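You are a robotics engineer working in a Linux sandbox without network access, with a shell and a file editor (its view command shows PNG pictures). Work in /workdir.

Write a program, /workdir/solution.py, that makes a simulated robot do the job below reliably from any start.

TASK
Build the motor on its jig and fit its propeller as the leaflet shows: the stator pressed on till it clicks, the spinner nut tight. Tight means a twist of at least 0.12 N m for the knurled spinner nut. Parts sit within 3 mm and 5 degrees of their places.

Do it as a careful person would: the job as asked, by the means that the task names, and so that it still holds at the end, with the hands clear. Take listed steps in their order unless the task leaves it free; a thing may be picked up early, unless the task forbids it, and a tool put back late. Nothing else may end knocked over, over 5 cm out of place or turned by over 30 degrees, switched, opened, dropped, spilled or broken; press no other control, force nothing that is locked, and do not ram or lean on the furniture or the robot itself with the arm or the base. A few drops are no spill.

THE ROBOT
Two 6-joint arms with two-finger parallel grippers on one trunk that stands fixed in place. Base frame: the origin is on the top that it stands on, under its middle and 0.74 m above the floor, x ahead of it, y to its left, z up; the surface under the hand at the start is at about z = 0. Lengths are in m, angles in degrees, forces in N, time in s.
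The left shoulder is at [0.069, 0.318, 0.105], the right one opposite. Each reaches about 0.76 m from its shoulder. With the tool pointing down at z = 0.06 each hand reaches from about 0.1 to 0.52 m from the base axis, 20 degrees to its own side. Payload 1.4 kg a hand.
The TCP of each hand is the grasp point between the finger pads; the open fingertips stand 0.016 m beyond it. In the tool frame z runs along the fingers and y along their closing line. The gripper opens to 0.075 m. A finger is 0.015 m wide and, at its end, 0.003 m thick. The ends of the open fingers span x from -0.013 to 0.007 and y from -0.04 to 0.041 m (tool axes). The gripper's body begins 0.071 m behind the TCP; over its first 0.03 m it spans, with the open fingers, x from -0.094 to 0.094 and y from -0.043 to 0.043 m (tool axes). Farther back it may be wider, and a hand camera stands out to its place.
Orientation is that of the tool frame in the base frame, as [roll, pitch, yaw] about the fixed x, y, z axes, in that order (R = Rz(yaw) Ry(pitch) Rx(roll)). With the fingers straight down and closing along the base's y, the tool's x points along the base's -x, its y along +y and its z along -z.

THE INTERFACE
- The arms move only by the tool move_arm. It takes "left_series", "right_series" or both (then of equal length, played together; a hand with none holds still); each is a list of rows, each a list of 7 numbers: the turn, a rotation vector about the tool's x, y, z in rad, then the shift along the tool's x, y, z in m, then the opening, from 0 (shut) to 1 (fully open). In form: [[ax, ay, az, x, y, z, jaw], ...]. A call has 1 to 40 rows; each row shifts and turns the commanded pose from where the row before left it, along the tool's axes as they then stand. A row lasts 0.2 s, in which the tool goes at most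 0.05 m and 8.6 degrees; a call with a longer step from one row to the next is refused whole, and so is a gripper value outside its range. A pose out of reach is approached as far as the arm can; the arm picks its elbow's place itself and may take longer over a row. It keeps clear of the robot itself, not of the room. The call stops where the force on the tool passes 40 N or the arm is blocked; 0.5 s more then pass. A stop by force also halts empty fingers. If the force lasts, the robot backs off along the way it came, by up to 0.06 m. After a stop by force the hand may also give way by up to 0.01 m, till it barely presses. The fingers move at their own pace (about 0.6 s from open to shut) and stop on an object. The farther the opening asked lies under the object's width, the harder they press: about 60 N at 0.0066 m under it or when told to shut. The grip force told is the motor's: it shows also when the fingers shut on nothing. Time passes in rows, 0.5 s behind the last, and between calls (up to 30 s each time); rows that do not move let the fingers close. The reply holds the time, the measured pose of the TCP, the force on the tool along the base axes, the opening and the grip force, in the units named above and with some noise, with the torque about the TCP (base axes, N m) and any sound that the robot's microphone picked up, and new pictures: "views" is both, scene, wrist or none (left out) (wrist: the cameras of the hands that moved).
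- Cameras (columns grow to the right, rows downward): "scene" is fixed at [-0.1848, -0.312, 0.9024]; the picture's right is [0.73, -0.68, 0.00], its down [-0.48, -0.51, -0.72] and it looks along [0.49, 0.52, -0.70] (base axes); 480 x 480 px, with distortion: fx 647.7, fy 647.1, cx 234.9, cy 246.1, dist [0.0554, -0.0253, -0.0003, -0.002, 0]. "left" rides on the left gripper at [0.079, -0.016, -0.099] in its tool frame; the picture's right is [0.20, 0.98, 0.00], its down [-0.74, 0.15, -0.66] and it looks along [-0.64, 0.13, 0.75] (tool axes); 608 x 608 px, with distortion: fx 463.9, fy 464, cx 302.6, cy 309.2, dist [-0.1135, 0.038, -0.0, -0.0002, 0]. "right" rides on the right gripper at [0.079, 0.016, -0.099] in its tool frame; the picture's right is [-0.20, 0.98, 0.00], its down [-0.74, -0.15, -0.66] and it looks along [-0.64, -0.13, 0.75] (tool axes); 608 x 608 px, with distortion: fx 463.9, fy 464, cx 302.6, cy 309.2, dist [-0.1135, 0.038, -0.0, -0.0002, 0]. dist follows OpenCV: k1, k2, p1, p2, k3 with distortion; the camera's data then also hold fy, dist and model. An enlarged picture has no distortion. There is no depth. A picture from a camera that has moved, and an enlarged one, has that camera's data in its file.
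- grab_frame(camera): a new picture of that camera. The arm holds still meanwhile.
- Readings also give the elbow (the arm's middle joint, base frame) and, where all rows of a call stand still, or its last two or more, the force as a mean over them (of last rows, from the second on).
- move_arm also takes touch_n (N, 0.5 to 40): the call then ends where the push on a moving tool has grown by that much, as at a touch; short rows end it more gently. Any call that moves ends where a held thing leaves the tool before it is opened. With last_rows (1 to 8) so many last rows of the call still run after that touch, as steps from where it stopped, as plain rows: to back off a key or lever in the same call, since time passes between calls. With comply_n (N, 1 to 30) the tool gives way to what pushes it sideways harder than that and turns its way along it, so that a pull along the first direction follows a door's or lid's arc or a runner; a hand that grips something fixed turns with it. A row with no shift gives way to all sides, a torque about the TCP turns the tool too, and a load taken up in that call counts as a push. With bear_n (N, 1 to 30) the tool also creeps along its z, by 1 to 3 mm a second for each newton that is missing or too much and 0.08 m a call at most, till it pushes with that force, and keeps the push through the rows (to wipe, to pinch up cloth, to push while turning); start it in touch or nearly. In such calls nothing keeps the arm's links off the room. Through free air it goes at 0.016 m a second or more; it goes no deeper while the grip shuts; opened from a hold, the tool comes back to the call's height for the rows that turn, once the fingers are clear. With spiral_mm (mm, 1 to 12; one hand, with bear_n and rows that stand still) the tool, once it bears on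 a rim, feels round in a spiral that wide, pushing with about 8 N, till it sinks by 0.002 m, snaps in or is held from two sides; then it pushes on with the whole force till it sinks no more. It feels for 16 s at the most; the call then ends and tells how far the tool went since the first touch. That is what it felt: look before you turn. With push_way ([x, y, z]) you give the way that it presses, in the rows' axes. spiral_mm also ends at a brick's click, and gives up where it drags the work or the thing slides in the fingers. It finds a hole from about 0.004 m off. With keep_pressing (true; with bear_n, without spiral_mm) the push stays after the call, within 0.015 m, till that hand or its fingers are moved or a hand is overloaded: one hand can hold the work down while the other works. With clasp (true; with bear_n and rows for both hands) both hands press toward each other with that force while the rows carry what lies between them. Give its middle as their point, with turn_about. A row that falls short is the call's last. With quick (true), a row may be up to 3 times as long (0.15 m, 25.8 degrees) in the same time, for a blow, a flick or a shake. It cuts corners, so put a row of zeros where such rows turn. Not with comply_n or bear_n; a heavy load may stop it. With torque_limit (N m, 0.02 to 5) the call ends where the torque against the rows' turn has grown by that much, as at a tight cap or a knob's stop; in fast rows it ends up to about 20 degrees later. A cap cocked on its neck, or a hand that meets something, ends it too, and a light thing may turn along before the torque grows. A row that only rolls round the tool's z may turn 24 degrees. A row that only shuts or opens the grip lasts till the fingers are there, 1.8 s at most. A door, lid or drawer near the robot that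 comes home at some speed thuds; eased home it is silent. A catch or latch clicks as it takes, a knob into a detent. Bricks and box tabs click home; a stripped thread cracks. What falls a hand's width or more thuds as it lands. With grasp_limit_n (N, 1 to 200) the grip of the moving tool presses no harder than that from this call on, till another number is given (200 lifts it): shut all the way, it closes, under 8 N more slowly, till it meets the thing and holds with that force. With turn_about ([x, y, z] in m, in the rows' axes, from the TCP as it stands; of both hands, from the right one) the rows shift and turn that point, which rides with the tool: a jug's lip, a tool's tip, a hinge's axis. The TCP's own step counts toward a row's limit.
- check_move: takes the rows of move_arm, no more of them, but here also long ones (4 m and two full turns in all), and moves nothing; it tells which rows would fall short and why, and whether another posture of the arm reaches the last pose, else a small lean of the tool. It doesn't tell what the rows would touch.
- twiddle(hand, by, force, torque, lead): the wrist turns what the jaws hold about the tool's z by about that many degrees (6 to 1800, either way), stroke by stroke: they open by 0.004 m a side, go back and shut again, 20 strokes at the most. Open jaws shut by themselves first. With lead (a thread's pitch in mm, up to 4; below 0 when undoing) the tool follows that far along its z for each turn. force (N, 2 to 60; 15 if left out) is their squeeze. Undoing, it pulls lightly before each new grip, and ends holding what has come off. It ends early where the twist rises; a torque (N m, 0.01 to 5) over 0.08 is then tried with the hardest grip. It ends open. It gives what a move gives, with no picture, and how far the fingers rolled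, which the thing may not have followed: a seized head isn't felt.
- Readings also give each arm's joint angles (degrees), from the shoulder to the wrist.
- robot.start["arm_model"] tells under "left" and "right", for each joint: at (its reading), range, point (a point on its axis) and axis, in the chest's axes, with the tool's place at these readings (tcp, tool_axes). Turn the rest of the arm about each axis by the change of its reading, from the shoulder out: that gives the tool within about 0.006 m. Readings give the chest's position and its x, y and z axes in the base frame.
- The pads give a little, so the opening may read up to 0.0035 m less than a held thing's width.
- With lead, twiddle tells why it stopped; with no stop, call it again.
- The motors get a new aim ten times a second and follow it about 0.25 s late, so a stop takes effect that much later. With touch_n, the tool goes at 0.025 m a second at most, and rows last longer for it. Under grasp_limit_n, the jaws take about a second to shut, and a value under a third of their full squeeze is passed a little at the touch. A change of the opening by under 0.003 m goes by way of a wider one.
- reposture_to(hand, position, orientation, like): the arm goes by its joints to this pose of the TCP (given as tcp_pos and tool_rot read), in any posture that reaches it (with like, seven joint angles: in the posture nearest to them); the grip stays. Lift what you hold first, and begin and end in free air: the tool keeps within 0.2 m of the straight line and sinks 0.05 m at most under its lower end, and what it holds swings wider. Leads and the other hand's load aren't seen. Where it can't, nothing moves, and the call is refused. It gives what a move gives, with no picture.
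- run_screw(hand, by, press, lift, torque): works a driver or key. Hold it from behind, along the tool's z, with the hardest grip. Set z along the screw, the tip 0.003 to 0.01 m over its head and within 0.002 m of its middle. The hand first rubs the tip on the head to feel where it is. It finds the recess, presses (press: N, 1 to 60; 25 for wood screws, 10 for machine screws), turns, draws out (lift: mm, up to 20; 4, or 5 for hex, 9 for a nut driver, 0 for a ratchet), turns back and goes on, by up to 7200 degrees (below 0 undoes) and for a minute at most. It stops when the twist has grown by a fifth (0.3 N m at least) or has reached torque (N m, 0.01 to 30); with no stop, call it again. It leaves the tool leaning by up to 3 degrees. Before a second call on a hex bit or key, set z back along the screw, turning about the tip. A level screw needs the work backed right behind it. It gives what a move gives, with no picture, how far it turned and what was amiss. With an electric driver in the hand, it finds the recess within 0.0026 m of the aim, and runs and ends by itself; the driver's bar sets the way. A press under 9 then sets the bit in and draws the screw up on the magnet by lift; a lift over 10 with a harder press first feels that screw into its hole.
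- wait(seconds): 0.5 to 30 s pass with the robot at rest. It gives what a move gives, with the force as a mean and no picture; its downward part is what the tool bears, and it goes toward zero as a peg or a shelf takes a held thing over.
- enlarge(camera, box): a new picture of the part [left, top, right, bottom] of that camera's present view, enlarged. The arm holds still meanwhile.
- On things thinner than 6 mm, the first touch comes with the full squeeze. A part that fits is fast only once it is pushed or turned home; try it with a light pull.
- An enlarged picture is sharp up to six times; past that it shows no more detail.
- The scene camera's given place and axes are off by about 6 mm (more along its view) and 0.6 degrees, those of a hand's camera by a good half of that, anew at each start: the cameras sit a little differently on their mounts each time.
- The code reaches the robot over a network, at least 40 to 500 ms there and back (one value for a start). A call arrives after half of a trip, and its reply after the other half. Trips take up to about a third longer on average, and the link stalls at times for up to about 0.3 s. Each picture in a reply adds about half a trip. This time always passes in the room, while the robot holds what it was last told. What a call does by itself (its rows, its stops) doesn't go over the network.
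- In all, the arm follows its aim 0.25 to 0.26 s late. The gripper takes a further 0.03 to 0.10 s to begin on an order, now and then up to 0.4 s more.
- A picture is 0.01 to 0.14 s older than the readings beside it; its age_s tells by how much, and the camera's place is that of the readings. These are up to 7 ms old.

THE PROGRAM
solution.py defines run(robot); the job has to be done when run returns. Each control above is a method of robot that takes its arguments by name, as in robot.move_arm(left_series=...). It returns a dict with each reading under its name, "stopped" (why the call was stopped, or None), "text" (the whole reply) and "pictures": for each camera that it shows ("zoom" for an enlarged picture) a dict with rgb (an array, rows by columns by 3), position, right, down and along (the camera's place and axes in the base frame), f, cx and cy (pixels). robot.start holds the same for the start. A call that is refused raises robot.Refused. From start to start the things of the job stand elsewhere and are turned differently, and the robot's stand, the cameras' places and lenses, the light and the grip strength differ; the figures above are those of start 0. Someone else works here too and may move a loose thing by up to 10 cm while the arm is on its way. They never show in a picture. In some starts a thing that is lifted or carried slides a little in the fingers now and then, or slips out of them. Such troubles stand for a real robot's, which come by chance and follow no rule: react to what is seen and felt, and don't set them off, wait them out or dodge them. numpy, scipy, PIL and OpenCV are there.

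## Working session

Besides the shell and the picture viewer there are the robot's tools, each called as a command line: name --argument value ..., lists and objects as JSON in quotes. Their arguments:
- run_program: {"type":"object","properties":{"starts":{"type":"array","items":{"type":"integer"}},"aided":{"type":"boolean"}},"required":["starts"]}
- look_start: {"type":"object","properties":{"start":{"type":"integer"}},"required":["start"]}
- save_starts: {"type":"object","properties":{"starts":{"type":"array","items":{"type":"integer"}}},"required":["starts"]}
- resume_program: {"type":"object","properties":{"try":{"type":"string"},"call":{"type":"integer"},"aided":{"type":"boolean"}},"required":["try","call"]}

Start 0 reads:
t: 0.0
left_tcp_pos: [0.1881, 0.6281, 0.1132]
left_tool_rot: [179.6, -0.3, -179.8]
left_contact_force: [-0.1, 0.2, 0.8]
left_wrist_torque: [-0.03, 0.0, -0.02]
left_grip_width: 0.075
left_finger_force: 0.1
left_joint angles: [-62.2, 21.7, 0.0, 81.5, 76.7, 90.4, -61.9]
left_elbow: [0.1169, 0.4027, 0.3493]
right_tcp_pos: [0.3971, -0.2962, 0.1208]
right_tool_rot: [179.8, -1.7, 179.8]
right_contact_force: [0.4, -0.3, -1.0]
right_wrist_torque: [-0.02, 0.01, 0.0]
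right_grip_width: 0.0752
right_finger_force: 0.1
right_joint angles: [0.4, 26.2, 0.0, 73.5, 82.0, 89.7, 0.7]
right_elbow: [0.1964, -0.299, 0.3405]
chest position: [0.0001, 0.0, 0.1052]
chest axes: [[1.0, 0.0, 0.0], [0.0, 1.0, 0.0], [0.0, 0.0, 1.0]]
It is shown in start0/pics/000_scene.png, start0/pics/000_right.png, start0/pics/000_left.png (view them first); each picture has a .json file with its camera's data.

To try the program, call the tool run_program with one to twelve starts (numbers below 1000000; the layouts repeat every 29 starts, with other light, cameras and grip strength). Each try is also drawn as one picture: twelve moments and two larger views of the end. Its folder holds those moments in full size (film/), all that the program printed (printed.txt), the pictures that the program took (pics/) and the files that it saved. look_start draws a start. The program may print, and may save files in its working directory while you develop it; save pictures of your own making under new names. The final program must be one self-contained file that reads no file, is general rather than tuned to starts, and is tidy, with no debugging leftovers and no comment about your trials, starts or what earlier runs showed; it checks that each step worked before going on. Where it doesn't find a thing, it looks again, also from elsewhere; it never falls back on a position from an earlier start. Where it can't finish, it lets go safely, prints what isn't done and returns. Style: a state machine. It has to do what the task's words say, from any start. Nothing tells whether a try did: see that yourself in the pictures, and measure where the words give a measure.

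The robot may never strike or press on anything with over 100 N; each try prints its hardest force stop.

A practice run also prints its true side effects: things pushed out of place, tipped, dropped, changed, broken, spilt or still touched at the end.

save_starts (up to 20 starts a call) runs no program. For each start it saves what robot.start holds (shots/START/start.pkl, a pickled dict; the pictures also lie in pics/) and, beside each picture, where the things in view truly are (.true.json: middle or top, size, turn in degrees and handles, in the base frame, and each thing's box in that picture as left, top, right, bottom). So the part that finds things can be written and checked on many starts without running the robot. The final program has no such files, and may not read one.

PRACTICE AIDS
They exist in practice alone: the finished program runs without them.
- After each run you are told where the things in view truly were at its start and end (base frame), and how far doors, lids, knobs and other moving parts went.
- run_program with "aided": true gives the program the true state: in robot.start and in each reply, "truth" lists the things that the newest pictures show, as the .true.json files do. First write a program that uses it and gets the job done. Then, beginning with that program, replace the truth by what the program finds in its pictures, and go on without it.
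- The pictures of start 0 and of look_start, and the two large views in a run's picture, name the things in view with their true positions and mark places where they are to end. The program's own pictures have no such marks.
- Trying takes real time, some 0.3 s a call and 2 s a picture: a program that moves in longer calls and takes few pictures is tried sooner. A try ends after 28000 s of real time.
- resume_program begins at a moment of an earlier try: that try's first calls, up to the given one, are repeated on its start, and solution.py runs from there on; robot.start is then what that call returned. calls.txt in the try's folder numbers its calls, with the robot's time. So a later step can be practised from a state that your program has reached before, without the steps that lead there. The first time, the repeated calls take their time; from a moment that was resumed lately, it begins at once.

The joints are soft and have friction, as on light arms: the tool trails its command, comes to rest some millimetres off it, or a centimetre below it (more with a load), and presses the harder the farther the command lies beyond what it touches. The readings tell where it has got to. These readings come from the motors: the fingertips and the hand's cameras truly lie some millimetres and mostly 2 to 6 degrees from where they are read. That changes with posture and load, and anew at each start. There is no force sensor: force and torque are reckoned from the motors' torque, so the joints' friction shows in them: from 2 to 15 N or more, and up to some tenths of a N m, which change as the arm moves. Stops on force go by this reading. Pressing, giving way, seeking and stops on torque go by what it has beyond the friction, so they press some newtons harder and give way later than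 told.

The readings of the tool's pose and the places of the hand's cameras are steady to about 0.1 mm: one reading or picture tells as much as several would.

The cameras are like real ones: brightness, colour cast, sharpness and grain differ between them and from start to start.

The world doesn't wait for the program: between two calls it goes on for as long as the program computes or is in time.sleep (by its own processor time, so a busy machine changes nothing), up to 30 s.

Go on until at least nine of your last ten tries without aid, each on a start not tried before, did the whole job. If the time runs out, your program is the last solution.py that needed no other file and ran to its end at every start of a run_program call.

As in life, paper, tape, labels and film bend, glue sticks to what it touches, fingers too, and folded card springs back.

```bash
cd /workdir && ls -laR . | head -50 && cat start0/pics/*.json | head -150; nproc; free -g; python3 -c "import cv2, scipy, numpy; print(cv2.__version__, scipy.__version__, numpy.__version__)"
```

```text
.:
total 16
drwxr-xr-x  4 agent agent 4096 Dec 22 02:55 .
drwxr-xr-x 22 root  root  4096 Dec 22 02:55 ..
drwxr-xr-x  2 agent agent 4096 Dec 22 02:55 pics
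drwxr-xr-x  3 agent agent 4096 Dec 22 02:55 start0

./pics:
total 8
drwxr-xr-x 2 agent agent 4096 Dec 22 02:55 .
drwxr-xr-x 4 agent agent 4096 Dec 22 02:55 ..

./start0:
total 12
drwxr-xr-x 3 agent agent 4096 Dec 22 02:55 .
drwxr-xr-x 4 agent agent 4096 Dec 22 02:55 ..
drwxr-xr-x 2 agent agent 4096 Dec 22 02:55 pics

./start0/pics:
total 1016
drwxr-xr-x 2 agent agent   4096 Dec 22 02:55 .
drwxr-xr-x 3 agent agent   4096 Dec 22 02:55 ..
-rw-r--r-- 1 agent agent    274 Jan  1  1970 000_left.json
-rw-r--r-- 1 agent agent 358983 Jan  1  1970 000_left.png
-rw-r--r-- 1 agent agent    277 Jan  1  1970 000_right.json
-rw-r--r-- 1 agent agent 342936 Jan  1  1970 000_right.png
-rw-r--r-- 1 agent agent    278 Jan  1  1970 000_scene.json
-rw-r--r-- 1 agent agent 312051 Jan  1  1970 000_scene.png
{"position": [0.1092, 0.6105, 0.2129], "right": [-0.2065, 0.9784, 0.0076], "down": [0.7419, 0.1516, 0.6532], "along": [0.6379, 0.1405, -0.7571], "f": 463.9, "cx": 302.6, "cy": 309.2, "fy": 464.0, "dist": [-0.1135, 0.038, -0.0, -0.0002, 0], "model": "radial", "age_s": 0.115}{"position": [0.3218, -0.2805, 0.2228], "right": [0.2071, 0.9783, -0.0025], "down": [0.7579, -0.1588, 0.6327], "along": [0.6186, -0.1329, -0.7743], "f": 463.9, "cx": 302.6, "cy": 309.2, "fy": 464.0, "dist": [-0.1135, 0.038, -0.0, -0.0002, 0], "model": "radial", "age_s": 0.115}{"position": [-0.1848, -0.312, 0.9024], "right": [0.7314, -0.6819, 0.0], "down": [-0.4759, -0.5104, -0.7163], "along": [0.4884, 0.5239, -0.6978], "f": 647.7, "cx": 234.9, "cy": 246.1, "fy": 647.1, "dist": [0.0554, -0.0253, -0.0003, -0.002, 0], "model": "radial", "age_s": 0.119}2
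               total        used        free      shared  buff/cache   available
Mem:               3           0           3           0           0           3
Swap:              0           0           0
4.12.0 1.16.1 2.3.5
```

View /workdir/start0/pics/000_scene.png

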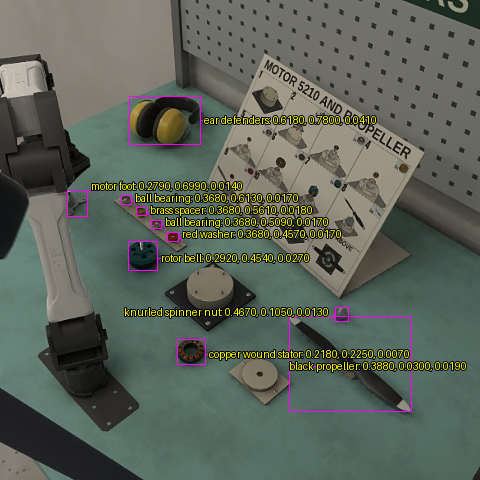

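View /workdir/start0/pics/000_right.png

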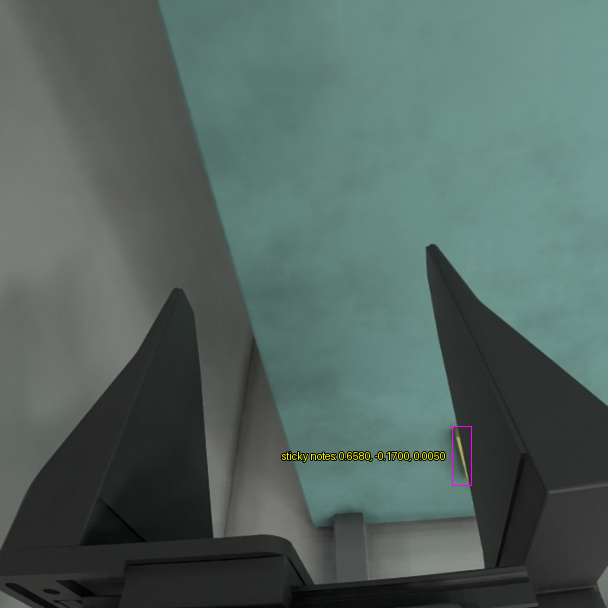

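View /workdir/start0/pics/000_left.png

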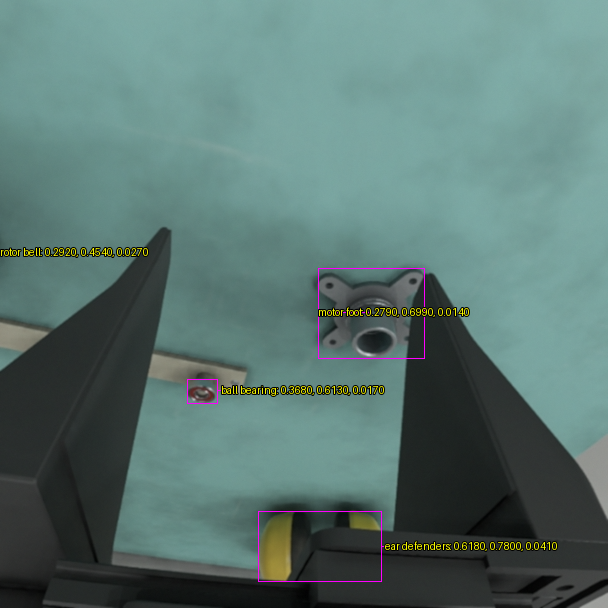

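save_starts --starts '[0,1,2,3,4,5,6,7,8,9,10,11,12,13,14,15,16,17,18,19]'

```text
shots/0: start.pkl, pics/000_scene.true.json, pics/000_right.true.json, pics/000_left.true.json
shots/1: start.pkl, pics/000_scene.true.json, pics/000_right.true.json, pics/000_left.true.json
shots/2: start.pkl, pics/000_scene.true.json, pics/000_right.true.json, pics/000_left.true.json
shots/3: start.pkl, pics/000_scene.true.json, pics/000_right.true.json, pics/000_left.true.json
shots/4: start.pkl, pics/000_scene.true.json, pics/000_right.true.json, pics/000_left.true.json
shots/5: start.pkl, pics/000_scene.true.json, pics/000_right.true.json, pics/000_left.true.json
shots/6: start.pkl, pics/000_scene.true.json, pics/000_right.true.json, pics/000_left.true.json
shots/7: start.pkl, pics/000_scene.true.json, pics/000_right.true.json, pics/000_left.true.json
shots/8: start.pkl, pics/000_scene.true.json, pics/000_right.true.json, pics/000_left.true.json
shots/9: start.pkl, pics/000_scene.true.json, pics/000_right.true.json, pics/000_left.true.json
shots/10: start.pkl, pics/000_scene.true.json, pics/000_right.true.json, pics/000_left.true.json
shots/11: start.pkl, pics/000_scene.true.json, pics/000_right.true.json, pics/000_left.true.json
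shots/12: start.pkl, pics/000_scene.true.json, pics/000_right.true.json, pics/000_left.true.json
shots/13: start.pkl, pics/000_scene.true.json, pics/000_right.true.json, pics/000_left.true.json
shots/14: start.pkl, pics/000_scene.true.json, pics/000_right.true.json, pics/000_left.true.json
shots/15: start.pkl, pics/000_scene.true.json, pics/000_right.true.json, pics/000_left.true.json
shots/16: start.pkl, pics/000_scene.true.json, pics/000_right.true.json, pics/000_left.true.json
shots/17: start.pkl, pics/000_scene.true.json, pics/000_right.true.json, pics/000_left.true.json
shots/18: start.pkl, pics/000_scene.true.json, pics/000_right.true.json, pics/000_left.true.json
shots/19: start.pkl, pics/000_scene.true.json, pics/000_right.true.json, pics/000_left.true.json
```

```bash
cd /workdir && cat > solution.py <<'EOF'
import numpy as np, pickle
from PIL import Image
def run(robot):
    s = robot.start
    for k,v in s.items():
        if k!='pictures': print(k, v)
    for i,box in enumerate([[200,40,440,280],[240,50,330,140],[300,80,390,170],[340,120,430,210],[205,130,295,220],[260,160,350,250],[300,210,390,300],[160,250,260,350],[220,340,300,420],[105,185,195,275],[280,295,420,435]]):
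        r = robot.enlarge(camera='scene', box=box)
        p = r['pictures']['zoom']
        print(p['rgb'].shape, {k:v for k,v in p.items() if k!='rgb'}, r['t'])
    print(r['text'])
EOF
```

```text
(no output)
```

run_program --starts '[0]' --aided true

```text
start 0: the program crashed; ended at 0 s after 1 calls; force stops 0; side effects: none; picture: runs/002_start0/film.png
truly, at the start (base frame, m): motor foot middle [0.279, 0.699, 0.014], turned 156.0 degrees; ball bearing middle [0.368, 0.613, 0.017], turned -90.0 degrees; ball bearing middle [0.368, 0.509, 0.017], turned -90.0 degrees; brass spacer middle [0.368, 0.561, 0.018], turned -90.0 degrees; rotor bell middle [0.292, 0.454, 0.027], turned -116.0 degrees; black propeller middle [0.388, 0.03, 0.019], turned -90.0 degrees; red washer middle [0.368, 0.457, 0.017], turned -90.0 degrees; copper wound stator middle [0.218, 0.225, 0.007], turned -7.0 degrees; knurled spinner nut middle [0.467, 0.105, 0.013], turned 108.0 degrees; sticky notes middle [0.658, -0.17, 0.005], turned -78.0 degrees; ear defenders middle [0.618, 0.78, 0.041], turned -70.0 degrees
truly, at the end (base frame, m): motor foot middle [0.279, 0.699, 0.014], turned 156.0 degrees; ball bearing middle [0.368, 0.613, 0.017], turned -90.0 degrees; ball bearing middle [0.368, 0.509, 0.017], turned -90.0 degrees; brass spacer middle [0.368, 0.561, 0.018], turned -90.0 degrees; rotor bell middle [0.292, 0.454, 0.027], turned -116.0 degrees; black propeller middle [0.388, 0.03, 0.019], turned -90.0 degrees; red washer middle [0.368, 0.457, 0.017], turned -90.0 degrees; copper wound stator middle [0.218, 0.225, 0.007], turned -7.0 degrees; knurled spinner nut middle [0.467, 0.105, 0.013], turned 108.0 degrees; sticky notes middle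 [0.658, -0.17, 0.005], turned -78.0 degrees; ear defenders middle [0.618, 0.78, 0.041], turned -70.0 degrees
': 'copper wound stator', 'centre': [0.218, 0.225, 0.007], 'size': [0.045, 0.045, 0.014], 'yaw': -7.0, 'tilt': 0, 'foot_top_z': [0.0, 0.014]}, {'name': 'knurled spinner nut', 'centre': [0.467, 0.105, 0.013], 'size': [0.022, 0.022, 0.026], 'yaw': 108.0, 'tilt': 0, 'foot_top_z': [0.0, 0.026]}, {'name': 'sticky notes', 'centre': [0.658, -0.17, 0.005], 'size': [0.076, 0.076, 0.01], 'yaw': -78.0, 'tilt': 0, 'foot_top_z': [0.0, 0.01]}, {'name': 'ear defenders', 'centre': [0.618, 0.78, 0.041], 'size': [0.126, 0.191, 0.082], 'yaw': -70.0, 'tilt': 0, 'foot_top_z': [0.0, 0.082], 'handles': [[0.702, 0.811, 0.017]]}]
arm_model {'left': {'at': [-62.15, 21.65, 0.0, 81.47, 76.67, 90.43, -61.94], 'range': [[-148.0, 173.0], [-88.0, 118.0], [0.0, 0.0], [2.0, 175.0], [-88.0, 88.0], [2.0, 178.0], [-118.0, 118.0]], 'point': [[0.06, 0.3, -0.0409], [0.0694, 0.3177, 0.0], [0.0694, 0.3177, 0.0], [0.1149, 0.4038, 0.2454], [0.2327, 0.6268, 0.2482], [0.2512, 0.662, 0.1744], [0.2326, 0.6273, 0.1389]], 'axis': [[0.0, 0.0, -1.0], [-0.8842, 0.4671, 0.0], [0.0, 0.0, 0.0], [-0.8842, 0.4671, 0.0], [-0.8842, 0.4671, 0.0], [0.4671, 0.8842, 0.0037], [0.0049, -0.0068, 1.0]], 'slides': [False, False, False, False, False, False, False], 'tcp': [0.188, 0.628, 0.0081], 'tool_axes': [[-1.0, -0.0038, 0.0049], [-0.0038, 1.0, 0.0068], [-0.0049, 0.0068, -1.0]]}, 'right': {'at': [0.42, 26.2, 0.0, 73.48, 82.03, 89.74, 0.65], 'range': [[-148.0, 173.0], [-88.0, 118.0], [0.0, 0.0], [2.0, 175.0], [-88.0, 88.0], [2.0, 178.0], [-118.0, 118.0]], 'point': [[0.06, -0.3, -0.0409], [0.08, -0.2998, 0.0], [0.08, -0.2998, 0.0], [0.1966, -0.299, 0.2369], [0.4482, -0.2971, 0.2549], [0.4854, -0.2969, 0.1797], [0.4449, -0.297, 0.1456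]], 'axis': [[0.0, 0.0, 1.0], [-0.0073, 1.0, 0.0], [0.0, 0.0, 0.0], [-0.0073, 1.0, 0.0], [-0.0073, 1.0, 0.0], [-0.9995, -0.0073, 0.0298], [-0.0299, 0.0043, -0.9995]], 'slides': [False, False, False, False, False, False, False], 'tcp': [0.397, -0.2963, 0.016], 'tool_axes': [[-0.9995, 0.0041, 0.0299], [0.0043, 1.0, 0.0042], [-0.0299, 0.0043, -0.9995]]}}
Traceback (most recent call last):
  File "solution.py", line 10, in run
    print(p['rgb'].shape, {k:v for k,v in p.items() if k!='rgb'}, r['t'])
                                                                  ~^^^^^
KeyError: 't'
```

```bash
cd /workdir && sed -i "s/, r\['t'\])/, list(r.keys()))/" solution.py && cat runs/002_start0/printed.txt | head -40; ls -R runs | head -40; cat shots/0/pics/000_scene.true.json
```

```text
stopped None
text t: 0.0
left_tcp_pos: [0.1881, 0.6281, 0.1132]
left_tool_rot: [179.6, -0.3, -179.8]
left_contact_force: [-0.1, 0.2, 0.8]
left_wrist_torque: [-0.03, 0.0, -0.02]
left_grip_width: 0.075
left_finger_force: 0.1
left_joint angles: [-62.2, 21.7, 0.0, 81.5, 76.7, 90.4, -61.9]
left_elbow: [0.1169, 0.4027, 0.3493]
right_tcp_pos: [0.3971, -0.2962, 0.1208]
right_tool_rot: [179.8, -1.7, 179.8]
right_contact_force: [0.4, -0.3, -1.0]
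right_wrist_torque: [-0.02, 0.01, 0.0]
right_grip_width: 0.0752
right_finger_force: 0.1
right_joint angles: [0.4, 26.2, 0.0, 73.5, 82.0, 89.7, 0.7]
right_elbow: [0.1964, -0.299, 0.3405]
chest position: [0.0001, 0.0, 0.1052]
chest axes: [[1.0, 0.0, 0.0], [0.0, 1.0, 0.0], [0.0, 0.0, 1.0]]
t 0.0
left_tcp_pos [0.1881, 0.6281, 0.1132]
left_tool_rot [179.6, -0.3, -179.8]
left_contact_force [-0.1, 0.2, 0.8]
left_wrist_torque [-0.03, 0.0, -0.02]
left_grip_width 0.075
left_finger_force 0.1
left_joint angles [-62.2, 21.7, 0.0, 81.5, 76.7, 90.4, -61.9]
left_elbow [0.1169, 0.4027, 0.3493]
right_tcp_pos [0.3971, -0.2962, 0.1208]
right_tool_rot [179.8, -1.7, 179.8]
right_contact_force [0.4, -0.3, -1.0]
right_wrist_torque [-0.02, 0.01, 0.0]
right_grip_width 0.0752
right_finger_force 0.1
right_joint angles [0.4, 26.2, 0.0, 73.5, 82.0, 89.7, 0.7]
right_elbow [0.1964, -0.299, 0.3405]
chest position [0.0001, 0.0, 0.1052]
chest axes [[1.0, 0.0, 0.0], [0.0, 1.0, 0.0], [0.0, 0.0, 1.0]]
truth [{'name': 'motor foot', 'centre': [0.279, 0.699, 0.014], 'size': [0.079, 0.079, 0.028], 'yaw': 156.0, 'tilt': 0, 'foot_top_z': [0.0, 0.028]}, {'name': 'ball bearing', 'centre': [0.368, 0.613, 0.017], 'size': [0.019, 0.019, 0.006], 'yaw': -90.0, 'tilt': 0, 'foot_top_z': [0.014, 0.02]}, {'name': 'ball bearing', 'centre': [0.368, 0.509, 0.017], 'size': [0.019, 0.019, 0.006], 'yaw': -90.0, 'tilt': 0, 'foot_top_z': [0.014, 0.02]}, {'name': 'brass spacer', 'centre': [0.368, 0.561, 0.018], 'size': [0.019, 0.019, 0.008], 'yaw': -90.0, 'tilt': 0, 'foot_top_z': [0.014, 0.022]}, {'name': 'rotor bell', 'centre': [0.292, 0.454, 0.027], 'size': [0.054, 0.054, 0.054], 'yaw': -116.0, 'tilt': 0, 'foot_top_z': [0.0, 0.055]}, {'name': 'black propeller', 'centre': [0.388, 0.03, 0.019], 'size': [0.254, 0.026, 0.01], 'yaw': -90.0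, 'tilt': 0, 'foot_top_z': [0.014, 0.024]}, {'name': 'red washer', 'centre': [0.368, 0.457, 0.017], 'size': [0.022, 0.022, 0.005], 'yaw': -90.0, 'tilt': 0, 'foot_top_z': [0.014, 0.019]}, {'name': 'copper wound stator', 'centre': [0.218, 0.225, 0.007], 'size': [0.045, 0.045, 0.014], 'yaw': -7.0, 'tilt': 0, 'foot_top_z': [0.0, 0.014]}, {'name': 'knurled spinner nut', 'centre': [0.467, 0.105, 0.013], 'size': [0.022, 0.022, 0.026], 'yaw': 108.0, 'tilt': 0, 'foot_top_z': [0.0, 0.026]}, {'name': 'sticky notes', 'centre': [0.658, -0.17, 0.005], 'size': [0.076, 0.076, 0.01], 'yaw': -78.0, 'tilt': 0, 'foot_top_z': [0.0, 0.01]}, {'name': 'ear defenders', 'centre': [0.618, 0.78, 0.041], 'size': [0.126, 0.191, 0.082], 'yaw': -70.0, 'tilt': 0, 'foot_top_z': [0.0, 0.082], 'handles': [[0.702, 0.811, 0.017]]}]
runs:
002_start0

runs/002_start0:
calls.txt
film
film.png
pics
printed.txt
solution.py

runs/002_start0/film:
00_0s.png
01_0s.png
02_0s.png
03_0s.png
04_0s.png
05_0s.png
06_0s.png
07_0s.png
08_0s.png
09_0s.png
10_0s.png
11_0s.png

runs/002_start0/pics:
000_left.json
000_left.png
000_right.json
000_right.png
000_scene.json
000_scene.png
001_zoom.json
001_zoom.png
{"time_s": 0.0, "things": [{"name": "motor foot", "centre": [0.279, 0.699, 0.014], "size": [0.079, 0.079, 0.028], "yaw": 156.0, "tilt": 0, "foot_top_z": [0.0, 0.028], "box": [67, 190, 87, 216]}, {"name": "ball bearing", "centre": [0.368, 0.613, 0.017], "size": [0.019, 0.019, 0.006], "yaw": -90.0, "tilt": 0, "foot_top_z": [0.014, 0.02], "box": [121, 195, 131, 204]}, {"name": "ball bearing", "centre": [0.368, 0.509, 0.017], "size": [0.019, 0.019, 0.006], "yaw": -90.0, "tilt": 0, "foot_top_z": [0.014, 0.02], "box": [151, 220, 161, 228]}, {"name": "brass spacer", "centre": [0.368, 0.561, 0.018], "size": [0.019, 0.019, 0.008],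 "yaw": -90.0, "tilt": 0, "foot_top_z": [0.014, 0.022], "box": [136, 207, 146, 215]}, {"name": "rotor bell", "centre": [0.292, 0.454, 0.027], "size": [0.054, 0.054, 0.054], "yaw": -116.0, "tilt": 0, "foot_top_z": [0.0, 0.055], "box": [128, 241, 157, 270]}, {"name": "black propeller", "centre": [0.388, 0.03, 0.019], "size": [0.254, 0.026, 0.01], "yaw": -90.0, "tilt": 0, "foot_top_z": [0.014, 0.024], "box": [289, 316, 411, 411]}, {"name": "red washer", "centre": [0.368, 0.457, 0.017], "size": [0.022, 0.022, 0.005], "yaw": -90.0, "tilt": 0, "foot_top_z": [0.014, 0.019], "box": [167, 232, 178, 241]}, {"name": "copper wound stator", "centre": [0.218, 0.225, 0.007], "size": [0.045, 0.045, 0.014], "yaw": -7.0, "tilt": 0, "foot_top_z": [0.0, 0.014], "box": [177, 339, 205, 364]}, {"name": "knurled spinner nut", "centre": [0.467, 0.105, 0.013], "size": [0.022, 0.022, 0.026], "yaw": 108.0, "tilt": 0, "foot_top_z": [0.0, 0.026], "box": [335, 307, 348, 321]}, {"name": "sticky notes", "centre": [0.658, -0.17, 0.005], "size": [0.076, 0.076, 0.01], "yaw": -78.0, "tilt": 0, "foot_top_z": [0.0, 0.01]}, {"name": "ear defenders", "centre": [0.618, 0.78, 0.041], "size": [0.126, 0.191, 0.082], "yaw": -70.0, "tilt": 0, "foot_top_z": [0.0, 0.082], "handles": [[0.702, 0.811, 0.017]], "box": [129, 96, 200, 144]}]}
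```

run_program --starts '[0]' --aided true

```text
start 0: the program ran to its end; ended at 2 s after 11 calls; force stops 0; side effects: none; picture: runs/003_start0/film.png
truly, at the start (base frame, m): motor foot middle [0.279, 0.699, 0.014], turned 156.0 degrees; ball bearing middle [0.368, 0.613, 0.017], turned -90.0 degrees; ball bearing middle [0.368, 0.509, 0.017], turned -90.0 degrees; brass spacer middle [0.368, 0.561, 0.018], turned -90.0 degrees; rotor bell middle [0.292, 0.454, 0.027], turned -116.0 degrees; black propeller middle [0.388, 0.03, 0.019], turned -90.0 degrees; red washer middle [0.368, 0.457, 0.017], turned -90.0 degrees; copper wound stator middle [0.218, 0.225, 0.007], turned -7.0 degrees; knurled spinner nut middle [0.467, 0.105, 0.013], turned 108.0 degrees; sticky notes middle [0.658, -0.17, 0.005], turned -78.0 degrees; ear defenders middle [0.618, 0.78, 0.041], turned -70.0 degrees
truly, at the end (base frame, m): motor foot middle [0.279, 0.699, 0.014], turned 156.0 degrees; ball bearing middle [0.368, 0.613, 0.017], turned -90.0 degrees; ball bearing middle [0.368, 0.509, 0.017], turned -90.0 degrees; brass spacer middle [0.368, 0.561, 0.018], turned -90.0 degrees; rotor bell middle [0.292, 0.454, 0.027], turned -116.0 degrees; black propeller middle [0.388, 0.03, 0.019], turned -90.0 degrees; red washer middle [0.368, 0.457, 0.017], turned -90.0 degrees; copper wound stator middle [0.218, 0.225, 0.007], turned -7.0 degrees; knurled spinner nut middle [0.467, 0.105, 0.013], turned 108.0 degrees; sticky notes middle [0.658, -0.17, 0.005], turned -78.0 degrees; ear defenders middle [0.618, 0.78, 0.041], turned -70.0 degrees
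it has an f, cx and cy of its own', 'truth', 'pictures']
(480, 480, 3) {'position': array([-0.1848, -0.312 ,  0.9024]), 'right': array([ 0.7314, -0.6819,  0.    ]), 'down': array([-0.4759, -0.5104, -0.7163]), 'along': array([ 0.4884,  0.5239, -0.6978]), 'f': 3455.2, 'cx': 159.5, 'cy': 618.9, 'age_s': 0.114} ['stopped', 'text', '5.33 times; it has an f, cx and cy of its own', 'truth', 'pictures']
(480, 480, 3) {'position': array([-0.1848, -0.312 ,  0.9024]), 'right': array([ 0.7314, -0.6819,  0.    ]), 'down': array([-0.4759, -0.5104, -0.7163]), 'along': array([ 0.4884,  0.5239, -0.6978]), 'f': 3455.2, 'cx': -133.7, 'cy': 458.9, 'age_s': 0.118} ['stopped', 'text', '5.33 times; it has an f, cx and cy of its own', 'truth', 'pictures']
(480, 480, 3) {'position': array([-0.1848, -0.312 ,  0.9024]), 'right': array([ 0.7314, -0.6819,  0.    ]), 'down': array([-0.4759, -0.5104, -0.7163]), 'along': array([ 0.4884,  0.5239, -0.6978]), 'f': 3452.1, 'cx': -346.2, 'cy': 192.5, 'age_s': 0.122} ['stopped', 'text', '5.33 times; it has an f, cx and cy of its own', 'truth', 'pictures']
(480, 480, 3) {'position': array([-0.1848, -0.312 ,  0.9024]), 'right': array([ 0.7314, -0.6819,  0.    ]), 'down': array([-0.4759, -0.5104, -0.7163]), 'along': array([ 0.4884,  0.5239, -0.6978]), 'f': 3110.6, 'cx': 359.2, 'cy': -18.9, 'age_s': 0.102} ['stopped', 'text', '4.80 times; it has an f, cx and cy of its own', 'truth', 'pictures']
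(480, 480, 3) {'position': array([-0.1848, -0.312 ,  0.9024]), 'right': array([ 0.7314, -0.6819,  0.    ]), 'down': array([-0.4759, -0.5104, -0.7163]), 'along': array([ 0.4884,  0.5239, -0.6978]), 'f': 3889.8, 'cx': 89.3, 'cy': -562.8, 'age_s': 0.116} ['stopped', 'text', '6.01 times; it has an f, cx and cy of its own', 'truth', 'pictures']
(480, 480, 3) {'position': array([-0.1848, -0.312 ,  0.9024]), 'right': array([ 0.7314, -0.6819,  0.    ]), 'down': array([-0.4759, -0.5104, -0.7163]), 'along': array([ 0.4884,  0.5239, -0.6978]), 'f': 3452.1, 'cx': 691.2, 'cy': 325.7, 'age_s': 0.11} ['stopped', 'text', '5.33 times; it has an f, cx and cy of its own', 'truth', 'pictures']
(480, 480, 3) {'position': array([-0.1848, -0.312 ,  0.9024]), 'right': array([ 0.7314, -0.6819,  0.    ]), 'down': array([-0.4759, -0.5104, -0.7163]), 'along': array([ 0.4884,  0.5239, -0.6978]), 'f': 2228.6, 'cx': -155.1, 'cy': -167.9, 'age_s': 0.123} ['stopped', 'text', '3.44 times; it has an f, cx and cy of its own', 'truth', 'pictures']
3.44 times; it has an f, cx and cy of its own
```

```bash
cd /workdir && ls runs/003_start0/pics; cat > mont.py <<'EOF'
import sys
from PIL import Image
def mont(files, out, cols=3, scale=1.0):
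    ims=[Image.open(f).convert('RGB') for f in files]
    ims=[i.resize((int(i.width*scale),int(i.height*scale)),Image.LANCZOS) for i in ims]
    w=max(i.width for i in ims); h=max(i.height for i in ims)
    rows=(len(ims)+cols-1)//cols
    M=Image.new('RGB',(w*cols,h*rows))
    for k,i in enumerate(ims): M.paste(i,((k%cols)*w,(k//cols)*h))
    M.save(out)
if __name__=='__main__':
    mont(sys.argv[4:], sys.argv[1], int(sys.argv[2]), float(sys.argv[3]))
EOF
mkdir -p v; python3 mont.py v/a.png 1 2.4 runs/003_start0/pics/001_zoom.png; python3 mont.py v/b.png 3 1.3 runs/003_start0/pics/00[2-7]_zoom.png; python3 mont.py v/c.png 2 1.5 runs/003_start0/pics/00[89]_zoom.png runs/003_start0/pics/01[01]_zoom.png
```

```text
000_left.json
000_left.png
000_right.json
000_right.png
000_scene.json
000_scene.png
001_zoom.json
001_zoom.png
002_zoom.json
002_zoom.png
003_zoom.json
003_zoom.png
004_zoom.json
004_zoom.png
005_zoom.json
005_zoom.png
006_zoom.json
006_zoom.png
007_zoom.json
007_zoom.png
008_zoom.json
008_zoom.png
009_zoom.json
009_zoom.png
010_zoom.json
010_zoom.png
011_zoom.json
011_zoom.png
```

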